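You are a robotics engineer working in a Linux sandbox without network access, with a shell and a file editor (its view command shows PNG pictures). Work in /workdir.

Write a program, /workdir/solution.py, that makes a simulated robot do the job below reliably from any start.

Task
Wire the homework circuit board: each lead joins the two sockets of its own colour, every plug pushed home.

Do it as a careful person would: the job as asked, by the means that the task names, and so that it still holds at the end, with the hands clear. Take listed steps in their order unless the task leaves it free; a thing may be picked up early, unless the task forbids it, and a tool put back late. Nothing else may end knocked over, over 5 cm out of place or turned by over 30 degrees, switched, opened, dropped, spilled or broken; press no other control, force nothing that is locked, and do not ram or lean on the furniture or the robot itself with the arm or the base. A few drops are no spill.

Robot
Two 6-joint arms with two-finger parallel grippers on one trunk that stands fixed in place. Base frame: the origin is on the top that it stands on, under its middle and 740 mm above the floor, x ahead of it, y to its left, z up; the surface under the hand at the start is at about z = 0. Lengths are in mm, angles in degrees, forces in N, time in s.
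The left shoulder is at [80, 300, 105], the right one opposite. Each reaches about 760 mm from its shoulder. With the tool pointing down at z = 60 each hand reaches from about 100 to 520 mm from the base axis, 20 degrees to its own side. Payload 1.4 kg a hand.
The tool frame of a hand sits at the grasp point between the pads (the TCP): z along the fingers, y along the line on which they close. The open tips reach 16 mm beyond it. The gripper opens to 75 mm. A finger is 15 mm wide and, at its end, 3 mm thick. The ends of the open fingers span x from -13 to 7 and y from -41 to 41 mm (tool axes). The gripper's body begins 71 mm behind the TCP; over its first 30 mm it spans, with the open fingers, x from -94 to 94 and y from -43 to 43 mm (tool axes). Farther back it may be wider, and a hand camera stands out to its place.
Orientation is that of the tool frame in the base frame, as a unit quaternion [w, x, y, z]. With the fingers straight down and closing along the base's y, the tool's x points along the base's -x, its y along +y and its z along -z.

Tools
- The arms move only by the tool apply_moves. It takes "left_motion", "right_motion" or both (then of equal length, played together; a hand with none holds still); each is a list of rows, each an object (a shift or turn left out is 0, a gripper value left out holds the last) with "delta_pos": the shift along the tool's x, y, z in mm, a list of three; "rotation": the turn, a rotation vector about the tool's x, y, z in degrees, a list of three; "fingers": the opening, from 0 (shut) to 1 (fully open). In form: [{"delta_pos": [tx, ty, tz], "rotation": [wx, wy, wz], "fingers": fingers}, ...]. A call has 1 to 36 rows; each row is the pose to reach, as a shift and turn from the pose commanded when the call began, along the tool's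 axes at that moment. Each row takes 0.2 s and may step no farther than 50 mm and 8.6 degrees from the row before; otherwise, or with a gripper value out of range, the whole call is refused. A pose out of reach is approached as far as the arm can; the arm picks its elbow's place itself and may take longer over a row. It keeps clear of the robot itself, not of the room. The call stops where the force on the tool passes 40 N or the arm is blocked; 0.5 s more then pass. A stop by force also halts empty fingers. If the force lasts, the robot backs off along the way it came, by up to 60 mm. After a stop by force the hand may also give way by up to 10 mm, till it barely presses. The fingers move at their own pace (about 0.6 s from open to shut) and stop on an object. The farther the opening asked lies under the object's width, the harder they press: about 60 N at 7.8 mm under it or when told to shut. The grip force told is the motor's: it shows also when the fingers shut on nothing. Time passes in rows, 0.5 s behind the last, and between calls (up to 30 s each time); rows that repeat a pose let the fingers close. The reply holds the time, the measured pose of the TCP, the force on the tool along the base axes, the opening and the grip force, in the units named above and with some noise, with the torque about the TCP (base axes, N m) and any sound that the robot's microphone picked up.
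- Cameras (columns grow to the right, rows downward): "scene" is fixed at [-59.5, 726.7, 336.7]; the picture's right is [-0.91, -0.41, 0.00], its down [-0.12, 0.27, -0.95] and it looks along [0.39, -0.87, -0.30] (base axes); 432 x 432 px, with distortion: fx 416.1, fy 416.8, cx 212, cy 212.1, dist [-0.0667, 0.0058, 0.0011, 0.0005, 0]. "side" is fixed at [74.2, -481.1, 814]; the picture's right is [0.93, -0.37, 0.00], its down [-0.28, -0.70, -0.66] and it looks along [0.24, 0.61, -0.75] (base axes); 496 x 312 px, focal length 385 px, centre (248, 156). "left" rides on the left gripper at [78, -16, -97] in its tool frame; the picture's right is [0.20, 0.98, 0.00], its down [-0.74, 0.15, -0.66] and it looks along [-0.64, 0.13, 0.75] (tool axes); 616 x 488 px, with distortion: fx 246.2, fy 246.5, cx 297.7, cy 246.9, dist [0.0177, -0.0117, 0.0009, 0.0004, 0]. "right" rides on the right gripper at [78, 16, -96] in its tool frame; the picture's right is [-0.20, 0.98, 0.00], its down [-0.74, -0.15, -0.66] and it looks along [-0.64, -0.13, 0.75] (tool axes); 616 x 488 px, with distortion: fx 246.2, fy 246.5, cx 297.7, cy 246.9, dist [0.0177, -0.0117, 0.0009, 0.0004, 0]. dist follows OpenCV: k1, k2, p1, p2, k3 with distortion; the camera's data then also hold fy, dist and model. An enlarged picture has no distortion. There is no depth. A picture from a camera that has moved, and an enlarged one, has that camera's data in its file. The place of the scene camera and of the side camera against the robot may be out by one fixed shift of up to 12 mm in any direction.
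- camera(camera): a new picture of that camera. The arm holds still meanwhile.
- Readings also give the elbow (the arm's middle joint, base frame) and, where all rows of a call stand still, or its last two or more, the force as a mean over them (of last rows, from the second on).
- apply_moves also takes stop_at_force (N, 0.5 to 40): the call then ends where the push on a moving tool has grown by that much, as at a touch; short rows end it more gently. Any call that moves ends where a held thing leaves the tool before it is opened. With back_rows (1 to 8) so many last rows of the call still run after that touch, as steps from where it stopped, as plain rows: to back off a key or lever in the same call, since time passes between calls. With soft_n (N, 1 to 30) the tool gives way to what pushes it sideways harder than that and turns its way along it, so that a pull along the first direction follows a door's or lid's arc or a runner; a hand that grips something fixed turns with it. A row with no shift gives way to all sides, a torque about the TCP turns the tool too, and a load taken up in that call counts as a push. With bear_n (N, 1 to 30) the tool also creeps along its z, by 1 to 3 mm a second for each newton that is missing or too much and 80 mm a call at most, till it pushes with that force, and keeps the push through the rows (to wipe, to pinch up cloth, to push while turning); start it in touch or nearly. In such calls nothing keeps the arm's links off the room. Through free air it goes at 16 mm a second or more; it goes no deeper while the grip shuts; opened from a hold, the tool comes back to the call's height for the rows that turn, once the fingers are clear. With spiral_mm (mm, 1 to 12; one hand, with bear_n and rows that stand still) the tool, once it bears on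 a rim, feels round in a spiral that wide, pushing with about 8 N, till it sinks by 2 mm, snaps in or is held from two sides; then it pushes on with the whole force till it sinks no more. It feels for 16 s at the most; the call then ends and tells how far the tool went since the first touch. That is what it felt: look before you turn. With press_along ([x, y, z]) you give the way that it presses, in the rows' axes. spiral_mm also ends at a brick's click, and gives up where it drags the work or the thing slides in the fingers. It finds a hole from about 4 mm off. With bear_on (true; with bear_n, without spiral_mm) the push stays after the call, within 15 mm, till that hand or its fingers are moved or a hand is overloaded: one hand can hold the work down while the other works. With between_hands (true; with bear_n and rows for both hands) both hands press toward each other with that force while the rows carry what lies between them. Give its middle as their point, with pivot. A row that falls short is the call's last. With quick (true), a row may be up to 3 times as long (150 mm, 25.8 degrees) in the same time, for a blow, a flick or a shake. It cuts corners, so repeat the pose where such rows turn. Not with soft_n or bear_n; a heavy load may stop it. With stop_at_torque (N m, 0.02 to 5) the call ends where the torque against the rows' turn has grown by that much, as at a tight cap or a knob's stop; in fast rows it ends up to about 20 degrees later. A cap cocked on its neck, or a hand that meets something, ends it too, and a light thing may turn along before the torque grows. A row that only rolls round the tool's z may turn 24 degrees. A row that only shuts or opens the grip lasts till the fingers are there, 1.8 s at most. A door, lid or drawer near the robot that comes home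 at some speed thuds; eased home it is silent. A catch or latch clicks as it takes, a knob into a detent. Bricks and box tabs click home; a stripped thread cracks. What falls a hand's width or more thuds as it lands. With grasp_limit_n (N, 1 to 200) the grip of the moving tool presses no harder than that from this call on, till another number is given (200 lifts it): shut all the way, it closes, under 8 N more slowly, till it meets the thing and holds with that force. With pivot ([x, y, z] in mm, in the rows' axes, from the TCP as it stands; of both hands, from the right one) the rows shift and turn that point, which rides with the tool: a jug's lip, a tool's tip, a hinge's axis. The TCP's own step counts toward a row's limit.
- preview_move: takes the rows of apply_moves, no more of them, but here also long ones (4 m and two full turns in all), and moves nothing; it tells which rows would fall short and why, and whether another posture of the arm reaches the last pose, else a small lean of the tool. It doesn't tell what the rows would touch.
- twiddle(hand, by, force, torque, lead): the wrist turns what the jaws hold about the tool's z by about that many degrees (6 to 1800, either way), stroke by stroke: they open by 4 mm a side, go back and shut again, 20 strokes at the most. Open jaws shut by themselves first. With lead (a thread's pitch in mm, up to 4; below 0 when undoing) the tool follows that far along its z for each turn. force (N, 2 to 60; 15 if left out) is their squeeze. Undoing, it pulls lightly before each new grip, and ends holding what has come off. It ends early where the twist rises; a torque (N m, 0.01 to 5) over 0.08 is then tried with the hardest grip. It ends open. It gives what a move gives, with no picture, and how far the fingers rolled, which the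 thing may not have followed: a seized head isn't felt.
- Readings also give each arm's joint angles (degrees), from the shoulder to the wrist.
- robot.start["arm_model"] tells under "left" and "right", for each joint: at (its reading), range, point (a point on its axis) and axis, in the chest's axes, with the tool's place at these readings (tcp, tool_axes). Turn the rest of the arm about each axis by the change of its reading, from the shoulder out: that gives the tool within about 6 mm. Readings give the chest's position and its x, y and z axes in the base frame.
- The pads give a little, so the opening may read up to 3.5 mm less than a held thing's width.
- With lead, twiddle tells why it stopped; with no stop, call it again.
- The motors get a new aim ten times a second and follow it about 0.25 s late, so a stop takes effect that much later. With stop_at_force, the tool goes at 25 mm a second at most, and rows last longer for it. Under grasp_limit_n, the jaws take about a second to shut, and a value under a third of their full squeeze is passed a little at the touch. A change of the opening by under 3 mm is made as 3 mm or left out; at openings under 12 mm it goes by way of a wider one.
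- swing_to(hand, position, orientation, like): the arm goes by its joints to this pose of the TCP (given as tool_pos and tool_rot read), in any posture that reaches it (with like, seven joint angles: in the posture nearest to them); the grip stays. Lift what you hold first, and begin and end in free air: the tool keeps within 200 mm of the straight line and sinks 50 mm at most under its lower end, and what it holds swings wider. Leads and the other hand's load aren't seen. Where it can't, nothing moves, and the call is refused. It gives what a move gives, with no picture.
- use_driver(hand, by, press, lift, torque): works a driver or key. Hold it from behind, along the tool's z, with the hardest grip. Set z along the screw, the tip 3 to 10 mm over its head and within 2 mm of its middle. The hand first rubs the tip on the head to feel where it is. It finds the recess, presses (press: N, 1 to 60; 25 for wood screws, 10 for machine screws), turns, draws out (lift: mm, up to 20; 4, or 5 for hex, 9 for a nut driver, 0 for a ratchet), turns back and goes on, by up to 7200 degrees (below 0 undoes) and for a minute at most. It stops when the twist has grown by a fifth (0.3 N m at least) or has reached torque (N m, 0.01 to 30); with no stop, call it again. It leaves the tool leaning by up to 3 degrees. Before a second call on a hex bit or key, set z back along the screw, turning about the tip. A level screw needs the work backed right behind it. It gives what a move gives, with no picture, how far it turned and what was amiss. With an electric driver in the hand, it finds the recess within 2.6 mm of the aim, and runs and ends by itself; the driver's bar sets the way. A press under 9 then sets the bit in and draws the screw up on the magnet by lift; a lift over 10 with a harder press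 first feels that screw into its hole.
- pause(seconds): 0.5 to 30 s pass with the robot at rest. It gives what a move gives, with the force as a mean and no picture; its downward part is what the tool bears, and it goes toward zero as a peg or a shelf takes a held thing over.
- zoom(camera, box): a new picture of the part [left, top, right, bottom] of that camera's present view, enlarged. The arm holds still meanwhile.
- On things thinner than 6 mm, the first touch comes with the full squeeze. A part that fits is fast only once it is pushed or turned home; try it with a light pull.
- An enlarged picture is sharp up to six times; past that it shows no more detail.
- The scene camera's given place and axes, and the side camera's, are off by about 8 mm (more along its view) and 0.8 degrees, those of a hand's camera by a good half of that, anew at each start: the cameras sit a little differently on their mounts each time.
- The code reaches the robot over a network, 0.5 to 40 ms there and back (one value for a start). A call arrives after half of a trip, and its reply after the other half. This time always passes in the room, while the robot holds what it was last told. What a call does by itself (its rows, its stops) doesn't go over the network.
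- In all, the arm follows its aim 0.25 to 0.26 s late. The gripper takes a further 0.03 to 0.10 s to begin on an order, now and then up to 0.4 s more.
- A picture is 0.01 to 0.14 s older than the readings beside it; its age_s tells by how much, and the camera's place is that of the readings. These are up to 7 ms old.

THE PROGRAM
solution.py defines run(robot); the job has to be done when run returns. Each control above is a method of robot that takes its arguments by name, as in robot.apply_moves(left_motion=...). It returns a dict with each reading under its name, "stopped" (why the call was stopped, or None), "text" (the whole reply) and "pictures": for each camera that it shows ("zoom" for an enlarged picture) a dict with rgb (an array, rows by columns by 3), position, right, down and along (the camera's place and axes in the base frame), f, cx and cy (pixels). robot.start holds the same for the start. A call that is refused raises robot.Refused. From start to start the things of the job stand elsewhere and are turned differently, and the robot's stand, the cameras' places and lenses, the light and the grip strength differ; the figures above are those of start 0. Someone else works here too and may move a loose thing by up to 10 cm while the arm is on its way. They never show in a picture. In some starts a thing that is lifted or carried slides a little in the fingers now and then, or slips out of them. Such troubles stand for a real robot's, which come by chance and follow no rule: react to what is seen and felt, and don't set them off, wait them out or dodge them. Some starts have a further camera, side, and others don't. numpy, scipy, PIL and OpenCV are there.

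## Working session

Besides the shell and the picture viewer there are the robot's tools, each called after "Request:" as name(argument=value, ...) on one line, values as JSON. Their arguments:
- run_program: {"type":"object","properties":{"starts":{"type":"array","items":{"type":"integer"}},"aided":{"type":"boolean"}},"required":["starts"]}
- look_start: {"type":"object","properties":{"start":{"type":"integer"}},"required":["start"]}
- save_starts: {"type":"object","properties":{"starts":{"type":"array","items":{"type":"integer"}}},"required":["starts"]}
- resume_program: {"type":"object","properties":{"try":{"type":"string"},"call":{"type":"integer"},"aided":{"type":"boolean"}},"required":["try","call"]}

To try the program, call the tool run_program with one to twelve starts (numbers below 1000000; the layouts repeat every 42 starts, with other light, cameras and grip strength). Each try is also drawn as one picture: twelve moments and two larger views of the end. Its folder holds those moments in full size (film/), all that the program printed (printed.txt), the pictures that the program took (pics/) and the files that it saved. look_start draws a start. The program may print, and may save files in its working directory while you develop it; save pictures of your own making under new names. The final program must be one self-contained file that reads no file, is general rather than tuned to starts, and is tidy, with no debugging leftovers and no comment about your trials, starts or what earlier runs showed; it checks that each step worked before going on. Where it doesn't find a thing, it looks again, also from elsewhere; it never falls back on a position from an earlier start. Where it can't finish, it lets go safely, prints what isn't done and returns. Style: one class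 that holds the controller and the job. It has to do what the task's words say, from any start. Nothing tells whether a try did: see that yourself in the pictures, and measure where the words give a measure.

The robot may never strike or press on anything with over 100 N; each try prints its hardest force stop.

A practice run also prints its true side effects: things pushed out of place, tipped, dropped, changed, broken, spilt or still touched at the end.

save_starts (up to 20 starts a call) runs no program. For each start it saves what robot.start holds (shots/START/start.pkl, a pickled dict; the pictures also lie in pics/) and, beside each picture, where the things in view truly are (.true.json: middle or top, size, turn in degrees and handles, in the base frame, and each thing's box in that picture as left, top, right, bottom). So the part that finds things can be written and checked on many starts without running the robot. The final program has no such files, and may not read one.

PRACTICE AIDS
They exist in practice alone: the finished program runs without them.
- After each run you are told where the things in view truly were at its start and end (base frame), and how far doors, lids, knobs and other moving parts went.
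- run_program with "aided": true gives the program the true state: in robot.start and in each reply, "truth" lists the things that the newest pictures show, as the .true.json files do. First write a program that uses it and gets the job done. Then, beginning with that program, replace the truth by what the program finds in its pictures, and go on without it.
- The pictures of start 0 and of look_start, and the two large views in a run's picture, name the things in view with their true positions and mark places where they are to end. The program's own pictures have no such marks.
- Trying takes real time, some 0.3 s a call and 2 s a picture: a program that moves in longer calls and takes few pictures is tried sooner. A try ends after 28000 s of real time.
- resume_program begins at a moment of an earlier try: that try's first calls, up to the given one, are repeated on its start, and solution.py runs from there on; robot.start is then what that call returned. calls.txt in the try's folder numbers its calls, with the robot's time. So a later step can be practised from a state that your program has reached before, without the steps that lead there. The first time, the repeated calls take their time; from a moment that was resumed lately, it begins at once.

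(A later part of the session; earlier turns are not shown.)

```bash
cd /workdir && cat src/60_find.py src/70_plan.py
```

```text
    # ------------------------------------------------------------------ finding plugs

    def overlook(self, point, height=150.0):
        """Takes a camera to where it looks steeply down on a point, and gives its view."""
        heading, tilt, lower, ahead = self.combinations(range(-150, 151, 15), (3, 12), (0, 25, 50), (55, 85, 120))
        rot = self.attitude(heading, tilt)
        pos = point * (1, 1, 0) - ahead[:, None] * self.towards(heading) - rot @ (78, 0, -97) * (1, 1, 0)
        pos[:, 2] = height - lower
        costs = np.abs(heading - self.state[-1]) / 60 + tilt / 15 + lower / 40 + np.abs(ahead - 85) / 60
        costs = np.where(self.clearance(pos, rot, self.FULL_OPENING) > 18, costs, np.inf)
        costs = [np.where(self.solve(hand, pos, rot)[1] > 4, costs + 0.8 * self.parked(hand), np.inf) for hand in self.HANDS]
        side, best = np.unravel_index(np.argmin(costs), np.shape(costs))
        if not np.isfinite(costs[side][best]):
            return None
        hand = self.HANDS[side]
        self.park(self.other(hand))
        route = self.route_to(hand, self.solve(hand, pos[best], rot[best])[0], 100.0)
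        if route is None:
            return None
        self.follow(hand, route, opening=self.FULL_OPENING)
        view = self.snap(hand)
        self.loosen_panel(2.0, 0.7)
        origin, axes = self.panel()
        local = (origin + self.SOCKETS @ axes.T - view.origin) @ view.axes
        facing = (origin - view.origin) @ axes[:, 0] > 60
        self.see_panel(view, search=facing and (self.inside(view, self.pixels(view, local), 30) & (local[:, 2] > 50)).sum() > 4)
        return view

    def note_table(self, view):
        """Renews the map of the table and the hints at plugs wherever a view shows the table well."""
        self.paint(view, view.origin[2])

        def shown(points):
            return self.level(view, "black", points)[1] & (self.unit(view.origin - points)[..., 2] > 0.55)

        levels = [self.level(view, colour, self.table_grid + 2 * self.UP)[0] for colour in view.maps]
        self.mess = np.where(shown(self.table_grid), np.max(levels, axis=0), self.mess)
        found = self.spot_plugs(view)
        self.hints = found + [hint for hint in self.hints if not shown(hint.centre[None])[0] and not any(
            plug.colour == hint.colour and np.linalg.norm(plug.centre - hint.centre) < 20 for plug in found)]
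        return found

    def inspect(self, hand, hint, reach=55.0):
        """The plug that a close look shows near a hint, or None."""
        view = self.close_look(hand, hint.centre, reach)
        plugs = [plug for plug in self.spot_plugs(view, [hint.colour])
                 if plug.score > 0.65 and np.linalg.norm(plug.centre - hint.centre) < 28]
        plug = min(plugs, key=lambda plug: np.linalg.norm(plug.centre - hint.centre), default=None)
        if plug:
            plug.view = view
        return plug

    def search_points(self):
        """Places to look down on, one after another, so that the whole table is seen."""
        origin, axes = self.panel()
        before = [origin + axes @ (-120, along, 0) for along in (90, -110)]
        beside = [origin + axes @ (30, along, 0) for along in (260, -260)]
        spread = [(200, 180, 0), (230, -90, 0), (300, 350, 0), (330, -240, 0), (110, 110, 0), (110, -110, 0)]
        return before + [np.array(point, float) for point in spread] + beside

    def find_plugs(self, colour):
        """Looks round till it has seen loose plugs of a colour from close by."""
        points, visited = self.search_points(), []
        while True:
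            hinted = sorted((hint for hint in self.hints if hint.colour == colour), key=lambda hint: -hint.score)
            point = next((point for point in [hint.centre for hint in hinted] + points
                          if all(np.linalg.norm((point - seen)[:2]) > 45 for seen in visited)), None)
            if point is None:
                raise self.Trouble(f"no loose {colour} plug is to be seen")
            visited.append(point)
            view = self.overlook(point)
            if view is None:
                continue
            near = [hint for hint in self.note_table(view)
                    if hint.colour == colour and self.unit(view.origin - hint.centre)[2] > 0.7]
            plugs = [self.inspect(view.hand, hint) for hint in sorted(near, key=lambda hint: -hint.score)[:4]]
            self.hints = [hint for hint in self.hints if not any(hint is seen for seen in near)]
            plugs = sorted(filter(None, plugs), key=lambda plug: -plug.score)[:len(self.free_sockets(colour))]
            self.hints += plugs
            if plugs:
                return plugs

    def outline_score(self, view, colour, centres, axes):
        """How well the outlines of barrels at these poses match the view."""
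        points, normals = self.silhouette(centres, axes, view.origin)
        inner, seen = self.level(view, colour, points - 1.8 * normals)
        outer, free = self.level(view, colour, points + 1.8 * normals)
        return np.where(seen & free, inner - outer, 0.3).mean(-1)

    def rim_contrast(self, view, centres, axes, angles):
        """How sharply the picture changes across the rims of barrel ends, at angles from the side toward the camera."""
        side = self.unit(np.cross(axes, view.origin - centres))[..., None, :]
        angles = np.radians(angles)[:, None]
        outward = np.cos(angles) * np.cross(side, axes[..., None, :]) + np.sin(angles) * side
        inner, outer = (self.sample(view.smooth, self.project(view, centres[..., None, :] + radius * outward))
                        for radius in (self.RADIUS - 0.45, self.RADIUS + 0.25))
        step = np.linalg.norm(inner - outer, axis=-1)
        return (step / (step + 0.25)).mean(-1)

    def see_held(self, grip):
        """Measures how the plug lies between the fingers. Gives how far its pin was off the expected place."""
        pos, rot = self.pose(grip.hand)
        view = self.close_look(grip.hand, pos + rot @ grip.centre, 26.0, board=False)
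        pos, rot = view.tool
        axis, side, tip = rot @ grip.axis, rot[:, 1], self.tip(grip)
        rear = expected = pos + rot @ grip.centre + self.REAR * axis
        sight = self.unit(rear - view.origin)
        ways = np.array([self.unit(np.cross(sight, side)), side, sight])
        for steps in ((np.arange(-9, 9, 0.3), np.arange(-1.8, 1.9, 0.3), range(-6, 7, 3)),
                      (np.arange(-0.4, 0.41, 0.1), np.arange(-0.4, 0.41, 0.1), range(-3, 4))):
            trials = rear + np.stack(self.combinations(*steps), -1) @ ways
            doubt = 0.012 * np.linalg.norm((trials - expected) @ ways.T / (2.5, 1, 2.5), axis=1)
            rear = trials[(self.rim_contrast(view, trials, axis, np.arange(-150, 151, 10)) - doubt).argmax()]
        if grip.edges and abs((rear - expected) @ ways[0]) < 0.6:
            rear = expected
        else:
            grip.edges = []
        # The front end is the first sharp edge along the barrel's back that stays put from look to look.
        axes = self.turn(np.outer(np.arange(-7, -48, -0.25), side)) @ self.unit(sight - side * (sight @ side))
        contrast = self.rim_contrast(view, rear + (self.FRONT - self.REAR) * axes, axes, np.arange(-30, 31, 5))
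        grip.edges.append(contrast - np.r_[contrast[:8], contrast[:-8]])
        sharpness = (np.mean(grip.edges, axis=0) + np.median(grip.edges, axis=0)) / 2
        passed = np.r_[np.zeros(10), np.maximum.accumulate(sharpness)[:-10]]
        doubt = 0.5 * np.linalg.norm(axes - rot @ grip.taken_axis, axis=1)
        axis = axes[(sharpness - 0.7 * np.maximum(passed, 0.12) - doubt).argmax()]
        grip.centre, grip.axis = (rear - self.REAR * axis - pos) @ rot, axis @ rot
        return np.linalg.norm(self.tip(grip) - tip)

    def standoff(self, view, panel_fit, index):
        """How far the plug in a socket stands off the panel, by a close look; None if there is no plug."""
        colour, axes = self.SOCKET_COLOURS[index], self.panel()[1]
        socket = self.seen_socket(view, panel_fit, index)
        view = self.close_look(view.hand, socket - 20 * axes[:, 0], 40.0, board=False)

        def place(change):
            gap, across, rise, yaw, pitch = np.moveaxis(change, -1, 0)[..., None]
            axis = self.unit(axes[:, 0] + np.radians(yaw) * axes[:, 1] + np.radians(pitch) * self.UP)
            return socket - (gap + self.FRONT) * axis + across * axes[:, 1] + rise * self.UP, axis

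        trials = np.stack(self.combinations(range(-2, 15), (-2, -1, 0, 1, 2), 0, (-5, 0, 5), 0), -1)
        rough = trials[self.outline_score(view, colour, *place(trials)).argmax()]
        fit = self.fit_plug(view, colour, lambda change: place(rough + change), (3, 1, 0.2, 3, 0.5), (2.5, 1.5))
        return rough[0] + fit.change[0] if fit.support > 0.35 else None

    def seen_socket(self, view, panel_fit, index):
        """The place of a socket as a view shows it, which is truer near the hand than the calibration is."""
        if panel_fit is None:
            return self.socket(index)
        return view.origin + view.axes @ (panel_fit.origin + panel_fit.axes @ self.SOCKETS[index])

    # ------------------------------------------------------------------ planning

    def free_sockets(self, colour):
        return [i for i, name in enumerate(self.SOCKET_COLOURS) if name == colour and i not in self.seated]

    def lead_in_fingers(self, tilt):
        """How far the middle of a gripped barrel should lie ahead of the TCP."""
        return 2.5 + 0.25 * tilt

    @staticmethod
    def grasp(hand, colour, centre, axis):
        """A plug in a hand's tool frame, with its axis as it was taken and the edges seen of it since."""
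        return SimpleNamespace(hand=hand, colour=colour, centre=centre, axis=axis, taken_axis=axis, edges=[], index=None)

    def usual_grip(self, hand, colour):
        """A plug as it is taken for pushing."""
        rot = self.attitude(0, self.PUSH_TILT)
        centre = (self.lead_in_fingers(self.PUSH_TILT), 0, (self.FINGER_OUTLINE @ rot[2]).min() + self.RADIUS) @ rot
        return self.grasp(hand, colour, centre, rot[0])

    def socket_pose(self, grip, socket, gap, roll, dip=0.0):
        """The tool's pose with the pin of a held plug a gap in front of a socket, dipping by an angle."""
        axes = self.panel()[1]
        rot = self.attitude(self.state[-1], np.degrees(np.arctan2(grip.axis[2], -grip.axis[0])), roll)
        rot = self.turn(dip * axes[:, 1]) @ self.align(rot @ grip.axis, axes[:, 0]) @ rot
        return socket - gap * axes[:, 0] - rot @ self.tip(grip), rot

    def hold_options(self, hand):
        """All the ways in which a hand can press on a bare place of the board's top."""
        origin, axes = self.panel()
        spot, heading, tilt = self.combinations(range(len(self.BARE_SPOTS)), range(-135, 136, 15), range(4, 61, 8))
        spot, rot = self.BARE_SPOTS[spot.astype(int)], self.attitude(heading, tilt)
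        pos = origin + spot @ axes.T - rot @ self.FINGER_OUTLINE[2]
        joints, room = self.solve(hand, pos, rot)
        force = np.minimum(self.strength(hand, joints, -rot[:, 2], self.FINGER_OUTLINE[2]), self.HOLD_FORCE)
        loaded = joints + self.strain(hand, joints, -force[:, None] * rot[:, 2], self.FINGER_OUTLINE[2])
        room = np.minimum.reduce([room, self.room(hand, loaded), self.solve(hand, pos + 30 * self.UP, rot)[1]])
        gap = self.clearance(pos, rot, 0.0, body=False)
        good = (room > 3) & (gap > 6) & (self.clearance(pos + 8 * self.UP, rot, 0.0) > 4)
        cost = (self.HOLD_FORCE - force) / 5 + tilt / 90 + np.maximum(12 - room, 0) / 10 + np.maximum(12 - gap, 0) / 5
        return SimpleNamespace(hand=hand, spot=spot[good], pos=pos[good], rot=rot[good], joints=joints[good],
                               loaded=loaded[good], force=force[good], cost=cost[good])

    def plan_push(self, grip, index, holds):
        """The best way for one hand to push a plug into a socket while the other holds the board, or None."""
        hand, best = grip.hand, None
        for roll in (0.0, -15.0, 15.0, -30.0, 30.0):
            poses = [self.socket_pose(grip, self.socket(index), gap, roll) for gap in (self.FRONT - self.TIP, 25.0)]
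            joints, room = self.solve(hand, *map(np.array, zip(*poses)))
            loaded = joints[0] + self.strain(hand, joints[0], 22.0 * grip.axis, self.tip(grip))
            room = min(room.min(), self.room(hand, loaded))
            if room < 3 or self.clearance(*poses[0], 12.0) < -4 or not len(holds.cost):
                continue
            gaps = np.min([self.arm_gap(holds.hand, mine, theirs) for mine, theirs in
                           ((holds.joints, joints[0]), (holds.joints, joints[1]), (holds.loaded, loaded))], axis=0)
            costs = (holds.cost + np.abs(holds.spot[:, 1] - self.SOCKETS[index, 1]) / 60 + abs(roll) / 40
                     + np.maximum(45 - gaps, 0) / 10 + max(12 - room, 0) / 6 + np.where(gaps > 18, 0, np.inf))
            choice = costs.argmin()
            if costs[choice] < (best.cost if best else np.inf):
                best = SimpleNamespace(hand=hand, index=index, roll=roll, cost=costs[choice], holder=holds.hand,
                                       spot=holds.spot[choice], rot=holds.rot[choice], force=holds.force[choice])
        return best

    def plan_pushes(self, colour):
        """For each hand that can do it, its best push into a free socket of a colour."""
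        pushes = {}
        for hand in self.HANDS:
            holds = self.hold_options(self.other(hand))
            plans = [self.plan_push(self.usual_grip(hand, colour), index, holds) for index in self.free_sockets(colour)]
            if any(plans):
                pushes[hand] = min(filter(None, plans), key=lambda plan: plan.cost)
        return pushes

    def grip_pose(self, centre, heading, tilt, ahead):
        """The tool's pose round a lying barrel, with the fingertips on the table."""
        rot = self.attitude(heading, tilt)
        pos = centre - np.asarray(ahead)[..., None] * self.towards(heading)
        pos[..., 2] = -(rot[..., 2, :] @ self.FINGER_OUTLINE.T).min(-1)
        return pos, rot

    def grip_room(self, hand, pos, rot, opening):
        """The room that the joints and the hand have at these grip poses and above them."""
        room = np.minimum(self.solve(hand, pos, rot)[1], self.solve(hand, pos + 45 * self.UP, rot)[1])
        return room, np.minimum(self.clearance(pos, rot, opening), self.clearance(pos + 45 * self.UP, rot, opening))

    def crowding(self, plug, pos, rot, opening):
        """How much of the table that the fingertips land on and sweep is taken up by other things."""
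        along, across = self.combinations(np.linspace(-2, 6, 5), (-1, -0.85, -0.7, -0.55, 0.55, 0.7, 0.85, 1))
        corner = (pos + rot @ self.FINGER_OUTLINE[2]) * (1, 1, 0) + 2 * self.UP
        side = rot[:, None, :, 1]
        points = (corner[:, None] + along[:, None] * np.cross(side, self.UP)
                  + np.multiply.outer(opening / 2 + 4, across)[..., None] * side)
        sight = self.unit(plug.view.origin - points)
        own = self.segment_distance(points + sight * (4 / sight[..., 2:]), plug, -22, 14) < 7.5
        levels = np.max([self.level(plug.view, colour, points)[0] for colour in plug.view.maps], axis=0)
        return np.where(own, 0, levels).mean(-1)

    def plan_grips(self, plug, hand):
        """The ways in which a hand can take a lying plug, the best first."""
        flip, tilt, offset, opening = self.combinations((0, 180), (2, 12, 22, 30, 35, 40), (-3, 0, 3), (19, 25))
        heading, ahead = self.bearing(plug.axis) + flip, self.lead_in_fingers(tilt) + offset
        pos, rot = self.grip_pose(plug.centre, heading, tilt, ahead)
        room, gap = self.grip_room(hand, pos, rot, opening)
        direct = (flip == 0) & (tilt >= 30)
        costs = (8 * self.crowding(plug, pos, rot, opening) + np.abs(offset) / 10 + (opening < 25) * 0.3
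                 + np.where(direct, np.abs(tilt - self.PUSH_TILT) / 15, tilt / 40) + np.maximum(10 - room, 0) / 6
                 + np.maximum(10 - gap, 0) / 4 + self.dice.random(len(tilt)) * min(self.setbacks[plug.colour], 4))
        return [SimpleNamespace(hand=hand, plug=plug, flip=flip[i], tilt=tilt[i], ahead=ahead[i], opening=opening[i],
                                direct=direct[i], cost=costs[i], landing=None)
                for i in np.argsort(costs) if room[i] > 3 and gap[i] > 2]

    def landings(self, plug, pushes):
        """Free places and headings for a plug, from which a hand can take it for pushing, with their costs."""
        x, y, heading = self.combinations(range(150, 520, 35), range(-270, 430, 35), range(-120, 121, 20))
        centre = np.stack([x, y, 0 * x + self.RADIUS], -1)
        taken = cv2.dilate(np.uint8(self.mess > 0.4), np.ones((3, 3)))
        free = cv2.distanceTransform(1 - taken, cv2.DIST_L2, 5) * self.CELL
        space = free[tuple(np.int32((centre - self.table_grid[0, 0])[:, :2].T / self.CELL))]
        origin, axes = self.panel()
        good = (self.obstacle_distance(centre) > 65) & ((centre - origin) @ axes[:, 0] < -40)
        for index in self.seated:
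            if self.SOCKET_COLOURS[index] == plug.colour:
                good &= np.linalg.norm(centre - self.socket(index), axis=1) < 0.75 * self.CORD_LENGTH
        centre, heading, space = centre[good], heading[good], space[good]
        costs = np.full(len(heading), np.inf)
        for hand, push in pushes.items():
            rooms = [self.solve(hand, *self.grip_pose(centre, heading + spring, self.PUSH_TILT + 0 * heading, 10.0))[1]
                     for spring in (-25, 25)]
            room = np.min(rooms, axis=0)
            costs = np.minimum(costs, np.where(room > 0, np.maximum(14 - room, 0) / 6 + push.cost / 3, np.inf))
        good = np.isfinite(costs)
        costs += np.maximum(35 - space, 0) / 9 + np.linalg.norm(centre - plug.centre, axis=1) / 120
        return centre[good], heading[good], costs[good]

    def plan_landing(self, grip, landings):
        """Completes a grip with the best place where the hand can lay the plug down. Gives whether there is one."""
        centre, heading, costs = landings
        if not len(costs):
            return False
        hand, plug = grip.hand, grip.plug
        start = self.bearing(plug.axis)
        turn = self.wrap(heading - start)
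        heading = heading + np.clip(0.2 * turn, -20, 20)        # the cord springs part of the way back
        pos, rot = self.grip_pose(centre, heading + grip.flip, grip.tilt + 0 * heading, grip.ahead)
        room, gap = self.grip_room(hand, pos, rot, 25.0)
        costs = (costs + np.abs(turn) / 90 + np.maximum(10 - room, 0) / 6 + np.where((room > 3) & (gap > 15), 0, np.inf)
                 + self.dice.random(len(costs)) * min(self.setbacks[plug.colour], 4))
        best = costs.argmin()
        grip.landing, grip.cost = (pos[best], rot[best]), grip.cost + costs[best]
        return np.isfinite(costs[best])

    def plan(self, plugs):
        """The best grip on one of these plugs: for pushing it in if that can be, else for laying it down afresh."""
        pushes = self.plan_pushes(plugs[0].colour)
        grips = [(plug, [self.plan_grips(plug, hand) for hand in self.HANDS]) for plug in plugs]
        direct = [grip for _, lists in grips for options in lists for grip in options if grip.direct and grip.hand in pushes]
        if direct:
            return min(direct, key=lambda grip: grip.cost + pushes[grip.hand].cost / 3)
        possible = []
        for plug, lists in grips:
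            landings = self.landings(plug, pushes)
            for options in lists:
                firsts = [next((grip for grip in options if grip.flip == flip), None) for flip in (0, 180)]
                possible += [grip for grip in firsts if grip and self.plan_landing(grip, landings)]
        if not possible:
            raise self.Trouble(f"no hand can take a {plugs[0].colour} plug where it lies")
        return min(possible, key=lambda grip: grip.cost)
```

```bash
cd /workdir && cat src/80_handle.py src/90_job.py
```

```text
    # ------------------------------------------------------------------ handling plugs

    def touch_down(self, hand, pos, rot):
        """Lowers a hand till it rests lightly on what lies at about the height of this pose."""
        self.move(hand, pos - self.UP, rot, stride=8.0)
        for depth in (6.0, 11.0, 16.0):
            height = self.pose(hand)[0][2]
            self.follow(hand, [self.solve(hand, pos - depth * self.UP, rot)[0]], start=self.aims[hand])
            if height - self.pose(hand)[0][2] < 2.5:
                break
        rest = np.r_[pos[:2], self.pose(hand)[0][2]]
        self.follow(hand, [self.solve(hand, rest, rot)[0]], start=self.aims[hand])

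    def pick(self, grip):
        """Takes a lying plug between the fingertips and lifts it."""
        hand, plug = grip.hand, grip.plug

        def pose(centre, height):
            pos, rot = self.grip_pose(centre, self.bearing(plug.axis) + grip.flip, grip.tilt, grip.ahead)
            return pos + height * self.UP, rot

        self.park(self.other(hand))
        self.travel(hand, *pose(plug.centre, 45.0), lowest=90.0, opening=60.0)
        seen = self.inspect(hand, plug, 45.0)
        if seen is None or abs(seen.axis @ plug.axis) < 0.9 or np.linalg.norm(seen.centre - plug.centre) > 18:
            raise self.Trouble(f"the {plug.colour} plug is not where it was seen")
        seen.axis *= np.sign(seen.axis @ plug.axis)
        plug = seen
        self.move(hand, *pose(plug.centre, 18.0), opening=grip.opening)
        view = self.close_look(hand, plug.centre, 32.0)
        seen = self.fit_lying(view, plug.colour, plug.centre, plug.axis)
        if seen.support > 0.6:
            plug = seen
        self.hints = [hint for hint in self.hints if np.linalg.norm(hint.centre - plug.centre) > 20]
        # The touch tells how high the table is, and so how far along the line of sight the plug lies.
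        centre, sight, table = plug.centre, plug.centre - view.origin, 0.0
        for again in (False, True):
            if again:
                self.move(hand, *pose(centre, table + 7.0), stride=8.0)
            self.touch_down(hand, *pose(centre, table))
            pos, rot = self.pose(hand)
            table = pos[2] + (self.FINGER_OUTLINE @ rot[2]).min()
            centre = view.origin + sight * (table + self.RADIUS - view.origin[2]) / sight[2]
            if np.linalg.norm(pose(centre, table)[0] - pos) < 3.0:
                break
        self.set_jaws(hand, 0.0)
        axis = self.unit(plug.axis * (1, 1, 0) @ rot * (1, 0, 1))
        self.held = self.grasp(hand, plug.colour, (centre - pos) @ rot * (1, 0, 1), axis)
        if not 9.0 < self.width(hand) < 13.0:
            self.let_go()
            raise self.Trouble(f"the fingers did not close on the {plug.colour} plug alone")
        self.shift(hand, 45 * self.UP)
        self.check_held()

    def check_held(self):
        if self.width(self.held.hand) < 7.5:
            colour, self.held = self.held.colour, None
            raise self.Trouble(f"the {colour} plug slipped out of the fingers")

    def let_go(self):
        """Opens the fingers a little and takes them off the plug."""
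        hand, self.held = self.held.hand, None
        self.set_jaws(hand, 24.0)
        pos, rot = self.pose(hand)
        self.move(hand, pos + 30 * self.UP - 15 * rot[:, 2], rot)

    def lay_down(self, pos, rot):
        """Lays the held plug on the table, with the tool at this pose."""
        grip = self.held
        self.travel(grip.hand, pos + 35 * self.UP, rot, lowest=90.0, stride=25.0)
        self.check_held()
        self.touch_down(grip.hand, pos, rot)
        self.let_go()
        self.hints.append(SimpleNamespace(colour=grip.colour, centre=pos + rot @ grip.centre, score=2.0))

    def hold_board(self, push):
        """Presses the board down on the table with the other hand's shut fingers."""
        hand, rot, corner = push.holder, push.rot, self.FINGER_OUTLINE[2]
        origin, axes = self.panel()
        pos = origin + axes @ push.spot - rot @ corner
        self.travel(hand, pos + 30 * self.UP, rot, lowest=150.0, opening=0.0)
        self.holder = hand
        self.touch_down(hand, pos, rot)
        rest = self.joints(hand)
        for share in (0.4, 1.0):
            self.exert(hand, -share * push.force * rot[2], corner, rest)
            if np.linalg.norm((self.pose(hand)[0] - pos) * (1, 1, 0.5)) > 8 + 10 * share:
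                raise self.Trouble("the holding hand did not come to rest on the board")

    def free_board(self):
        if self.holder:
            hand, self.holder = self.holder, None
            self.relax(hand)
            self.shift(hand, 30 * self.UP)
            self.park(hand)

    def locate_socket(self, hand, index):
        """Looks at the panel, which may have been moved, and gives the place and the inward axis of a socket."""
        view = self.snap(hand)
        self.loosen_panel(3.0, 1.0)
        fit = self.see_panel(view, search=True)
        if fit is None:
            raise self.Trouble("the panel is not to be seen")
        return self.seen_socket(view, fit, index), view.axes @ fit.axes[:, 0]

    def offset(self, grip, socket):
        """Where the tip of the held plug is, from a socket, in the panel's axes."""
        pos, rot = self.pose(grip.hand)
        return (pos + rot @ self.tip(grip) - socket) @ self.panel()[1]

    def pin_aims(self, push, places, force, leans=(0.0, 0.0, 0.0)):
        """Joint aims that press the tip of the held plug along its axis with a force, at these places and leans."""
        grip = self.held
        places, leans = np.broadcast_arrays(places, leans)
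        rot = self.socket_pose(grip, places, 0.0, push.roll)[1]
        rot = self.turn(leans) @ self.align(rot @ grip.axis, push.inward) @ rot
        joints = self.solve(grip.hand, places - rot @ self.tip(grip), rot)[0]
        return joints + self.strain(grip.hand, joints, force * grip.axis, self.tip(grip))

    def spiral(self, radius, count, phase=0.0):
        """Vectors in the panel's plane that circle in from a radius to nothing."""
        angles = phase + 0.62 * np.arange(count)
        circle = np.stack([0 * angles, np.cos(angles), np.sin(angles)], -1) @ self.panel()[1].T
        return np.linspace(radius, 0, count)[:, None] * circle

    def bring_to_socket(self):
        """Carries the held plug in front of a free socket of its colour, and gives the plan for pushing it in."""
        grip, hand = self.held, self.held.hand
        self.see_held(grip)
        for _ in range(3):
            holds = self.hold_options(self.other(hand))
            plans = [self.plan_push(grip, index, holds) for index in self.free_sockets(grip.colour)]
            if not any(plans):
                raise self.Trouble(f"the {grip.colour} plug cannot be pushed in as it is held")
            push = min(filter(None, plans), key=lambda plan: plan.cost)
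            planned = self.socket(push.index)
            stands = [self.socket_pose(grip, planned + rise * self.UP, gap, push.roll, dip)
                      for gap, rise, dip in ((70, 8, 30), (55, 5, 30), (45, 0, 35), (45, 15, 20), (30, 15, 0))]
            stand = next((stand for stand in stands if self.solve(hand, *stand)[1] > 3), stands[-1])
            self.travel(hand, *stand, lowest=90.0, stride=25.0)
            self.check_held()
            slid = self.see_held(grip)
            if np.linalg.norm(self.locate_socket(hand, push.index)[0] - planned) < 10 and slid < 7:
                return push
        raise self.Trouble("the board or the held plug keeps moving")

    def touch_panel(self, push):
        """Sets the pin on the panel just above its socket. Gives the place aimed at, and that of the hole."""
        grip, hand = self.held, self.held.hand
        for gap, rise in ((26.0, 2.0), (13.0, 6.0)):
            self.move(hand, *self.socket_pose(grip, self.socket(push.index) + rise * self.UP, gap, push.roll), stride=8.0)
            self.check_held()
            self.see_held(grip)
        planned = self.socket(push.index)
        socket, push.inward = self.locate_socket(hand, push.index)
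        if np.linalg.norm(socket - planned) > 12:
            raise self.Trouble("the board has moved")
        place = socket + 6 * self.UP
        self.follow(hand, [self.pin_aims(push, place, force) for force in (0.0, self.FEEL_FORCE)], stride=6.0)
        # The camera tells the tip's direction well but its distance badly; the touch supplies that.
        socket, push.inward = self.locate_socket(hand, push.index)
        sight = self.pose(hand)[1] @ (self.tip(grip) - self.camera_in_tool(hand)[0])
        depth = self.offset(grip, socket)[0]
        return place, socket + sight / (sight @ push.inward) * (depth if depth < 4.5 else -2.5)

    def feel_for_hole(self, push, place, hole):
        """Rubs the pin round on the panel in shrinking spirals till it sinks in. Gives whether it did."""
        grip, axes = self.held, self.panel()[1]
        for radius in (2.5, 4.0, 5.5, 7.0, 9.0):
            place = place - axes @ (self.offset(grip, hole) * (0, 1, 1))
            places = place + self.spiral(radius, 22, radius)
            self.play(grip.hand, self.pin_aims(push, places, self.FEEL_FORCE), self.aims[grip.hand])
            if self.offset(grip, hole)[0] > 2.7:
                return True
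        return False

    def plug_in(self, push):
        """Guides the pin of the held plug into its socket and pushes it home."""
        grip, hand = self.held, self.held.hand
        for _ in range(3):
            place, hole = self.touch_panel(push)
            if self.feel_for_hole(push, place, hole):
                grip.index = push.index
                if self.push_home(push, hole):
                    return
                grip.index = None
            self.draw_back(push, hole)
        raise self.Trouble(f"the {grip.colour} plug did not go into its socket")

    def draw_back(self, push, hole):
        """Takes the pin straight back from the panel, or out of its socket."""
        grip, normal = self.held, self.panel()[1][:, 0]
        pos, rot = self.pose(grip.hand)
        tip = pos + rot @ self.tip(grip)
        if self.offset(grip, hole)[0] > 3.0:
            self.follow(grip.hand, [self.pin_aims(push, tip, -4.0)], stride=10.0, start=self.aims[grip.hand])
        self.follow(grip.hand, [self.pin_aims(push, tip - 30 * normal, 0.0)], stride=10.0, start=self.aims[grip.hand])

    def push_home(self, push, hole):
        """Pushes the held plug in with a slight wobble, harder step by step. Gives whether it went home."""
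        grip, hand, full = self.held, self.held.hand, self.TIP - self.FRONT
        home = hole + self.panel()[1] @ np.r_[full, self.offset(grip, hole)[1:]]
        most = self.strength(hand, self.joints(hand), grip.axis, self.tip(grip))
        self.snapped = False
        for force in self.PUSH_FORCES:
            aims = self.pin_aims(push, home, min(force, most), self.spiral(2.5, 16, force))
            self.play(hand, np.vstack([self.sample_path(hand, [self.aims[hand], aims[0]], 12.0), aims]), self.aims[hand])
            if self.snapped or self.offset(grip, hole)[0] > full + 0.5 * force + 3 or force > most:
                break
        self.relax(hand)
        return self.snapped or self.offset(grip, self.locate_socket(hand, push.index)[0])[0] > full - 5

    # ------------------------------------------------------------------ the job

    def wire(self, colour):
        """Puts one more plug of a colour into a socket, or lays it down so that this can be done next."""
        grip = self.plan(self.find_plugs(colour))
        self.pick(grip)
        if grip.landing:
            self.lay_down(*grip.landing)
            return
        push = self.bring_to_socket()
        self.hold_board(push)
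        self.plug_in(push)
        self.leave_socket()

    def leave_socket(self):
        """Takes both hands off a plug that is in a socket, and looks at it."""
        index = self.held.index
        self.set_jaws(self.held.hand, 24.0)
        self.seated.add(index)
        self.gaps.pop(index, None)
        self.free_board()
        self.let_go()
        self.check_sockets([index])

    def press_again(self, index):
        """Takes hold of a plug that stands off its socket, and pushes it home."""
        self.seated.discard(index)
        grips = [self.usual_grip(hand, self.SOCKET_COLOURS[index]) for hand in self.HANDS]
        plans = [(self.plan_push(grip, index, self.hold_options(self.other(grip.hand))), grip) for grip in grips]
        self.seated.add(index)
        if not any(push for push, _ in plans):
            raise self.Trouble(f"no hand can reach the plug in socket {index + 1}")
        push, grip = min((plan for plan in plans if plan[0]), key=lambda plan: plan[0].cost)
        hand, gap = grip.hand, self.gaps[index] + self.FRONT - self.TIP
        self.park(push.holder)
        pos, rot = self.socket_pose(grip, self.socket(index), gap, push.roll)
        self.travel(hand, pos + 30 * self.UP - 20 * self.panel()[1][:, 0], rot, lowest=100.0, opening=26.0)
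        for rise in (14.0, 0.0, 0.0):
            socket, push.inward = self.locate_socket(hand, index)
            self.move(hand, *self.socket_pose(grip, socket + rise * self.UP, gap, push.roll), stride=8.0)
        self.set_jaws(hand, 0.0)
        self.held, grip.index = grip, index
        self.check_held()
        self.see_held(grip)
        self.hold_board(push)
        self.push_home(push, socket)
        self.leave_socket()

    def check_sockets(self, indices):
        """Looks how far the plugs in these sockets stand off the panel, from other sides where they are hidden."""
        for aside in (0.0, 45.0, -45.0):
            point = np.mean([self.socket(i) for i in indices], axis=0) + self.panel()[1] @ (-20, aside, 0)
            view = self.overlook(point, 140.0)
            fit = view and self.fit_panel(view, *self.panel())
            for index in indices if fit else []:
                gap = self.standoff(view, fit, index)
                if gap is not None:
                    self.gaps[index] = gap
                elif fit.rims[index] >= 22:         # nothing hides the disc: the socket is empty
                    self.seated.discard(index)
            indices = [index for index in indices if index in self.seated and index not in self.gaps]
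            if not indices:
                return

    def proud_plugs(self):
        return [index for index in sorted(self.seated) if self.gaps.get(index, 0.0) > self.HOME_GAP]

    def review(self):
        """Looks at all the sockets afresh. Gives whether every plug is home."""
        self.gaps = {}
        for indices in ([0, 1, 2], [3, 4], [5, 6, 7]):
            self.check_sockets(indices)
        return len(self.seated) == len(self.SOCKETS) and not self.proud_plugs()

    def put_away(self):
        """Lays a plug that is still in a hand on a free place of the table, or leaves it in its socket."""
        held = self.held
        if held is None:
            return
        if held.index is not None:
            self.leave_socket()
            return
        pos, rot = self.pose(held.hand)
        plug = SimpleNamespace(colour=held.colour, centre=pos + rot @ held.centre, axis=rot @ held.axis)
        flip = 0.0 if held.axis[0] < 0 else 180.0
        tilt = np.degrees(np.arcsin(abs(held.axis[2])))
        grip = SimpleNamespace(hand=held.hand, plug=plug, flip=flip, tilt=tilt, ahead=self.lead_in_fingers(tilt), cost=0.0)
        if not self.plan_landing(grip, self.landings(plug, self.plan_pushes(held.colour))):
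            origin, axes = self.panel()
            grip.landing = self.grip_pose(origin - 110 * axes[:, 0], self.state[-1], tilt, grip.ahead)
        self.lay_down(*grip.landing)

    def recover(self):
        """Leaves both hands empty and clear after a step that failed."""
        for _ in range(3):
            try:
                for hand in self.HANDS:
                    self.relax(hand)
                self.free_board()
                self.put_away()
                return
            except self.Trouble as trouble:
                print(trouble)
        if self.held:
            self.set_jaws(self.held.hand, 24.0)
            self.held = None

    def next_colour(self):
        """A lead that is half done comes first; leads that gave trouble wait."""
        order = ("black", "red", "blue", "yellow")
        wanted = [colour for colour in order if self.free_sockets(colour)]
        return min(wanted, key=lambda colour: (self.setbacks[colour] // 3, len(self.free_sockets(colour))), default=None)

    def prepare(self):
        """Calibrates the arms that are not calibrated yet."""
        for hand in self.HANDS if not self.board_known else []:
            if self.pose(hand)[0][2] < 170:
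                self.leave_start(hand)
        for hand in self.HANDS[::-1]:
            if hand not in self.calibrated:
                self.park(self.other(hand))
                self.calibrate(hand)
                self.calibrated.add(hand)

    def step(self):
        """Does the next piece of the job. Gives whether all is done."""
        self.prepare()
        colour, proud = self.next_colour(), self.proud_plugs()
        if proud and self.repeats[proud[0]] < 3:
            self.repeats[proud[0]] += 1
            self.press_again(proud[0])
        elif colour:
            try:
                self.wire(colour)
            except self.Trouble:
                self.setbacks[colour] += 1
                raise
        else:
            return bool(proud) or self.review()
        return False

    def run(self):
        for _ in range(self.MOST_STEPS):
            try:
                if self.step():
                    break
            except self.Trouble as trouble:
                print(trouble)
                self.recover()
        for hand in self.HANDS * 2:
            try:
                self.park(hand)
            except self.Trouble as trouble:
                print(trouble)
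        for index, colour in enumerate(self.SOCKET_COLOURS):
            if index not in self.seated or index in self.proud_plugs():
                print(f"Not done: the {colour} plug is not home in socket {index + 1} from the left.")

def run(robot):
    BoardWirer(robot).run()
```

```bash
cd /workdir && cat tools/tracer.py tools/summ.py tools/offline.py tools/ed.py tools/build.sh; ls runs tools; nproc; free -g
```

```text
"""verbose subclass for practice runs (not part of the final program)"""
import sys,time,traceback,pickle; sys.path.insert(0,'/workdir/tools')
from dev import *
class Trace(Dev):
    limit=None; troubles=0; patience=99
    def __init__(s,robot):
        s.logf=open('trace.txt','w'); s.t0=time.time(); s.saved=[]; s.points={}; super().__init__(robot)
    def log(s,*a):
        print(f'[{s.ncall} {s.reading["time_s"]:.0f}s]',*a,file=s.logf); s.logf.flush()
    def st(s,h):
        r=s.reading; p,R=s.pose(h); return f'pos {p} w {r[h+"_width"]} F {r[h+"_ft_force"]} T {r[h+"_ft_torque"]}'
    def tp(s,colour,near):
        c=[(np.linalg.norm(b-near),b,s.bearing(d),t) for a,b,d,t in s.true_plugs() if a==colour]
        if not c: return ''
        c=min(c,key=lambda x:x[0]); return f'true {c[1]} {c[2]:.0f} tilt {c[3]}'
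    def command(s,name,**k):
        r=super().command(name,**k)
        extra={a:b for a,b in r.items() if not a.startswith(('left_','right_','chest','text','pictures','truth','time','stopped','left joints','right joints','stops so'))}
        if r['stopped'] or extra: s.log('    reply',r['stopped'],extra)
        return r
    def snap(s,hand,box=None):
        v=super().snap(hand,box); v.n=s.ncall
        s.saved.append(dict(n=s.ncall,hand=hand,joints=v.joints,opening=v.opening,state=s.state.copy(),seated=set(s.seated),other=s.joints(s.other(hand)),
                            held=s.held and (s.held.colour,s.held.centre.copy(),s.held.axis.copy()),truth=s.true_plugs(),board=s.true_panel()))
        return v
    def note_table(s,view):
        f=super().note_table(view); s.log('survey',view.hand,view.tool[0].round(),' '.join(f'{p.colour}({p.centre[0]:.0f},{p.centre[1]:.0f},{s.bearing(p.axis):.0f}|{p.score:.2f})' for p in f)); return f
    def inspect(s,hand,hint,reach=55.):
        p=super().inspect(hand,hint,reach)
        s.log('  inspect',hint.colour,hint.centre[:2].round(),'->',p and f'{p.centre} {s.bearing(p.axis):.0f} score {p.score:.2f} lead {p.lead:.2f} sup {p.support:.2f}',s.tp(hint.colour,hint.centre)); return p
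    def plan(s,plugs):
        g=super().plan(plugs)
        s.log('PLAN',g.plug.colour,g.plug.centre[:2].round(),g.hand,'flip',g.flip,'tilt',g.tilt,'ahead %.1f'%g.ahead,'open',g.opening,'cost %.1f'%g.cost,'land',g.landing and (g.landing[0].round(),round(s.bearing(g.landing[1][:,1])-90+g.flip))); return g
    def fit_lying(s,view,colour,centre,axis):
        f=super().fit_lying(view,colour,centre,axis)
        if sys._getframe(1).f_code.co_name=='pick': s.log('  low look',f.centre,'%.0f'%s.bearing(f.axis),'sup %.2f'%f.support)
        return f
    def touch_down(s,hand,pos,rot):
        super().touch_down(hand,pos,rot); s.log('  touch',hand,'off',s.pose(hand)[0]-pos,'F',s.reading[hand+'_ft_force'])
    def pick(s,g):
        super().pick(g); s.log('  picked w',s.width(g.hand),s.reading[g.hand+'_finger_force'],'held',s.held.centre)
    def see_held(s,g):
        c,a=g.centre.copy(),g.axis.copy(); f=super().see_held(g); up=np.cross([0,1,0],a)*-1
        s.log('  held change along %.1f up %.1f side %.1f pitch %.1f tip %.1f looks %d'%((g.centre-c)@a,(g.centre-c)@up,g.centre[1]-c[1],np.degrees(g.axis@up),f,len(g.edges))); s.saved[-1]['fit']=(g.centre.copy(),g.axis.copy()); return f
    def bring_to_socket(s):
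        p=super().bring_to_socket(); s.log('  push',p.index,'roll',p.roll,'holder',p.spot,'hd %.0f'%(s.bearing(p.rot[:,1])-90),'tilt %.0f'%np.degrees(np.arccos(-p.rot[2,2])),'force %.0f'%p.force,'cost %.1f'%p.cost); return p
    def hold_board(s,p):
        super().hold_board(p); o,A=s.panel(); P,R=s.pose(p.holder)
        s.log('  holding',(P+R@s.FINGER_OUTLINE[2]-o)@A,'F',s.reading[p.holder+'_ft_force'],'turn',s.turn_vector(R@p.rot.T))
    def locate_socket(s,hand,index):
        before=s.socket(index); k=super().locate_socket(hand,index); s.log('  socket moved',k[0]-before,'vs filtered',k[0]-s.socket(index),'lean',np.degrees(k[1]@s.panel()[1])[1:]); return k
    def offset(s,grip,socket):
        o=super().offset(grip,socket)
        if getattr(s,'_n',0)!=s.ncall:
            s._n=s.ncall; P,R=s.pose(grip.hand); A=s.panel()[1]; F=np.array(s.reading[grip.hand+'_ft_force'])@A
            s.log('    tip',sys._getframe(1).f_code.co_name[:5],o,'axis',np.degrees((R@grip.axis)@A)[1:],'F',F.round(),'lag %.0f'%np.linalg.norm(s.lag(grip.hand)))
        return o
    def pin_aims(s,push,places,force,*a):
        s.force=force; return super().pin_aims(push,places,force,*a)
    def push_home(s,push,hole):
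        ok=super().push_home(push,hole); s.offset(s.held,hole); s.log('   pushed',ok,'snap',s.snapped,'at %.0f N'%s.force); return ok
    def standoff(s,view,fit,index):
        g=super().standoff(view,fit,index); tp=s.true_panel(); t=''
        if tp is not None:
            A=s.turn([0,0,tp[1]]); so=tp[0]+A@s.SOCKETS[index]
            c=[(b+4*d-so)@A for a,b,d,_ in s.true_plugs() if a==s.SOCKET_COLOURS[index]]
            if c: t=f'true gap {-min(c,key=np.linalg.norm)[0]-10:.1f} board {tp[0][:2]} {tp[1]}'
        s.log('CHECK',index,'gap',g if g is None else round(g,1),'fit',fit and fit.support,'rim',fit and fit.rims[index],t); return g
    def step(s):
        if s.limit is not None and len(s.seated)>=s.limit or s.troubles>=s.patience: raise KeyboardInterrupt
        s.checkpoint()
        try: return super().step()
        except s.Trouble as t: s.log('TROUBLE',t); s.troubles+=1; raise
    def checkpoint(s):
        keep=('state','cov','aims','board_known','seated','mess','held','holder','setbacks','gaps','calibrated','repeats','mounts','chains')
        from types import SimpleNamespace
        d={k:getattr(s,k) for k in keep}; d['hints']=[SimpleNamespace(colour=h.colour,centre=h.centre,score=h.score) for h in s.hints]
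        d['start']={k:v for k,v in s.robot.start.items()} if s.ncall==0 else None; d['mess']=np.float16(s.mess)
        s.points[s.ncall]=d; s.log('STEP seated',sorted(s.seated))
    def go(s):
        try: s.run()
        except KeyboardInterrupt: pass
        except Exception: traceback.print_exc(file=sys.stdout); traceback.print_exc(file=s.logf)
        print('seated',sorted(s.seated),'calls',s.ncall,'real %.0f s'%(time.time()-s.t0)); s.logf.close(); pickle.dump(s.saved,open('views.pkl','wb')); pickle.dump(s.points,open('points.pkl','wb'))

def resumed(robot,run,n,cls=None):
    """a Trace at the state that a traced run had at its STEP after call n"""
    pts=pickle.load(open(f'/workdir/runs/{run}/points.pkl','rb'))
    class R:
        start=pts[0]['start']; Refused=robot.Refused
        def __getattr__(w,name): return getattr(robot,name)
    s=(cls or Trace)(R()); s.reading=robot.start; s.points[0]=pts[0]
    s.__dict__.update({k:v for k,v in pts[n].items() if k!='start'}); s.mess=np.float32(s.mess); s.ncall=n
    return s
"""short summary of traced runs"""
import sys,re,glob
for pat in sys.argv[1:]:
  for d in sorted(glob.glob(f'/workdir/runs/{pat}*')):
    try: L=open(d+'/trace.txt').read().splitlines()
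    except Exception: continue
    push=[re.search(r'pushed (\w+) snap (\w+) at (\d+)',l) for l in L]; push=[m[3]+('' if m[2]=='True' else '?' if m[1]=='True' else '!') for m in push if m]
    chk=[re.search(r'CHECK (\d) gap (\S+)',l) for l in L]; chk=[f'{m[1]}:{m[2]}' for m in chk if m]
    print(d.split('/')[-1],L[-1].split(']')[0]+']','plans',sum('PLAN' in l for l in L),'feels',sum('tip feel' in l for l in L),'N',' '.join(push),'|',' '.join(chk))
    for l in L:
        if 'TROUBLE' in l or 'Error' in l or ('reply' in l and "{'heard': 'snap'}" not in l): print('     ',l[:190])
"""replay saved pictures as views"""
import sys,glob,json,pickle,cv2,numpy as np
sys.path.insert(0,'/workdir'); sys.path.insert(0,'/workdir/tools')
from types import SimpleNamespace
from job import BoardWirer
np.set_printoptions(precision=1,suppress=True,linewidth=170)
def wirer(start=0,cls=BoardWirer):
    st=pickle.load(open(f'/workdir/shots/{start}/start.pkl','rb'))
    return cls(SimpleNamespace(start=st))
def loadview(w,path,hand=None,opening=75.):
    d=json.load(open(path[:-4]+'.json')); hand=hand or ('left' if 'left' in path else 'right')
    place,axes=w.told_pose(d); rot=axes@w.mounts[hand][1].T; pos=place-rot@w.mounts[hand][0]
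    v=SimpleNamespace(hand=hand,rgb=cv2.imread(path)[...,::-1].copy(),opening=opening,joints=w.inverse(hand,pos,rot)[0],
        lens=np.array([[d['f'],0,d['cx']],[0,d.get('fy',d['f']),d['cy']],[0,0,1.]]),dist=np.array(d.get('dist',np.zeros(5)),float),path=path)
    v.log=np.log(v.rgb.astype(np.float32)+8)
    return w.place_view(v)

def replay(run):
    """the views of a traced run, in order: gives (wirer, list of (record, path))"""
    start=int(run.split('start')[-1]); w=wirer(0)
    try: w=BoardWirer(SimpleNamespace(start=pickle.load(open(f'/workdir/runs/{run}/points.pkl','rb'))[0]['start']))
    except Exception: w=wirer(start)
    recs=pickle.load(open(f'/workdir/runs/{run}/views.pkl','rb'))
    files=sorted((f for f in glob.glob(f'/workdir/runs/{run}/pics/*.png') if not f.split('/')[-1].startswith('000_')),key=lambda f:int(f.split('/')[-1].split('_')[0]))
    return w,{r['n']:(r,f) for r,f in zip(recs,files)}
def restore(w,rec,path):
    w.state=rec['state'].copy(); w.seated=set(rec['seated']); w.board_known=True
    v=loadview(w,path,rec['hand'],rec['opening']); v.joints=rec['joints']; w.place_view(v)
    w.joints=lambda h,rec=rec: rec['joints'] if h==rec['hand'] else rec['other']
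    return v
def draw(w,v,im,c,a,col):
    P,_=w.silhouette(c,a,v.origin)
    for u in w.project(v,P): cv2.circle(im,(int(round(u[0])),int(round(u[1]))),2,col,-1)
    u=w.project(v,c+30*a); cv2.drawMarker(im,(int(u[0]),int(u[1])),col,cv2.MARKER_CROSS,12,1)
import glob
def sub(old,new):
    hits=[f for f in sorted(glob.glob('/workdir/src/*.py')) if old in open(f).read()]
    assert len(hits)==1,(hits,old)
    s=open(hits[0]).read(); assert s.count(old)==1,(s.count(old),old); open(hits[0],'w').write(s.replace(old,new))

import re
def method(name,new):
    for f in sorted(glob.glob('/workdir/src/*.py')):
        s=open(f).read(); m=re.search(r'^    def '+name+r'\(.*?(?=^    (?:def |@|# ---)|^def |\Z)',s,re.S|re.M)
        if m: open(f,'w').write(s[:m.start()]+(new.strip('\n')+'\n\n' if new.strip() else '')+s[m.end():]); return
    raise KeyError(name)
#!/bin/bash
cd /workdir; cat src/[0-9]*.py > job.py
runs:
003_start0
004_start0
005_start0
006_start0
007_start0
007_start1
007_start2
007_start3
008_start0
008_start1
008_start2
008_start3
009_start1
009_start12
009_start17
009_start27
009_start5
009_start6
010_start0
011_start0
011_start3
012_start0
013_start0
014_start0
015_start0
016_start0
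017_start0
018_start0
019_start1
019_start2
019_start3
019_start4
019_start5
019_start6
020_start4
job_018.py

tools:
__pycache__
blackstat.py
board.py
build.sh
cam.py
dev.py
ed.py
exp010.py
fingerfit.py
fitdata.py
kin.py
mont.py
offline.py
summ.py
testplugs.py
tracer.py
2
               total        used        free      shared  buff/cache   available
Mem:               3           0           3           0           0           3
Swap:              0           0           0
```

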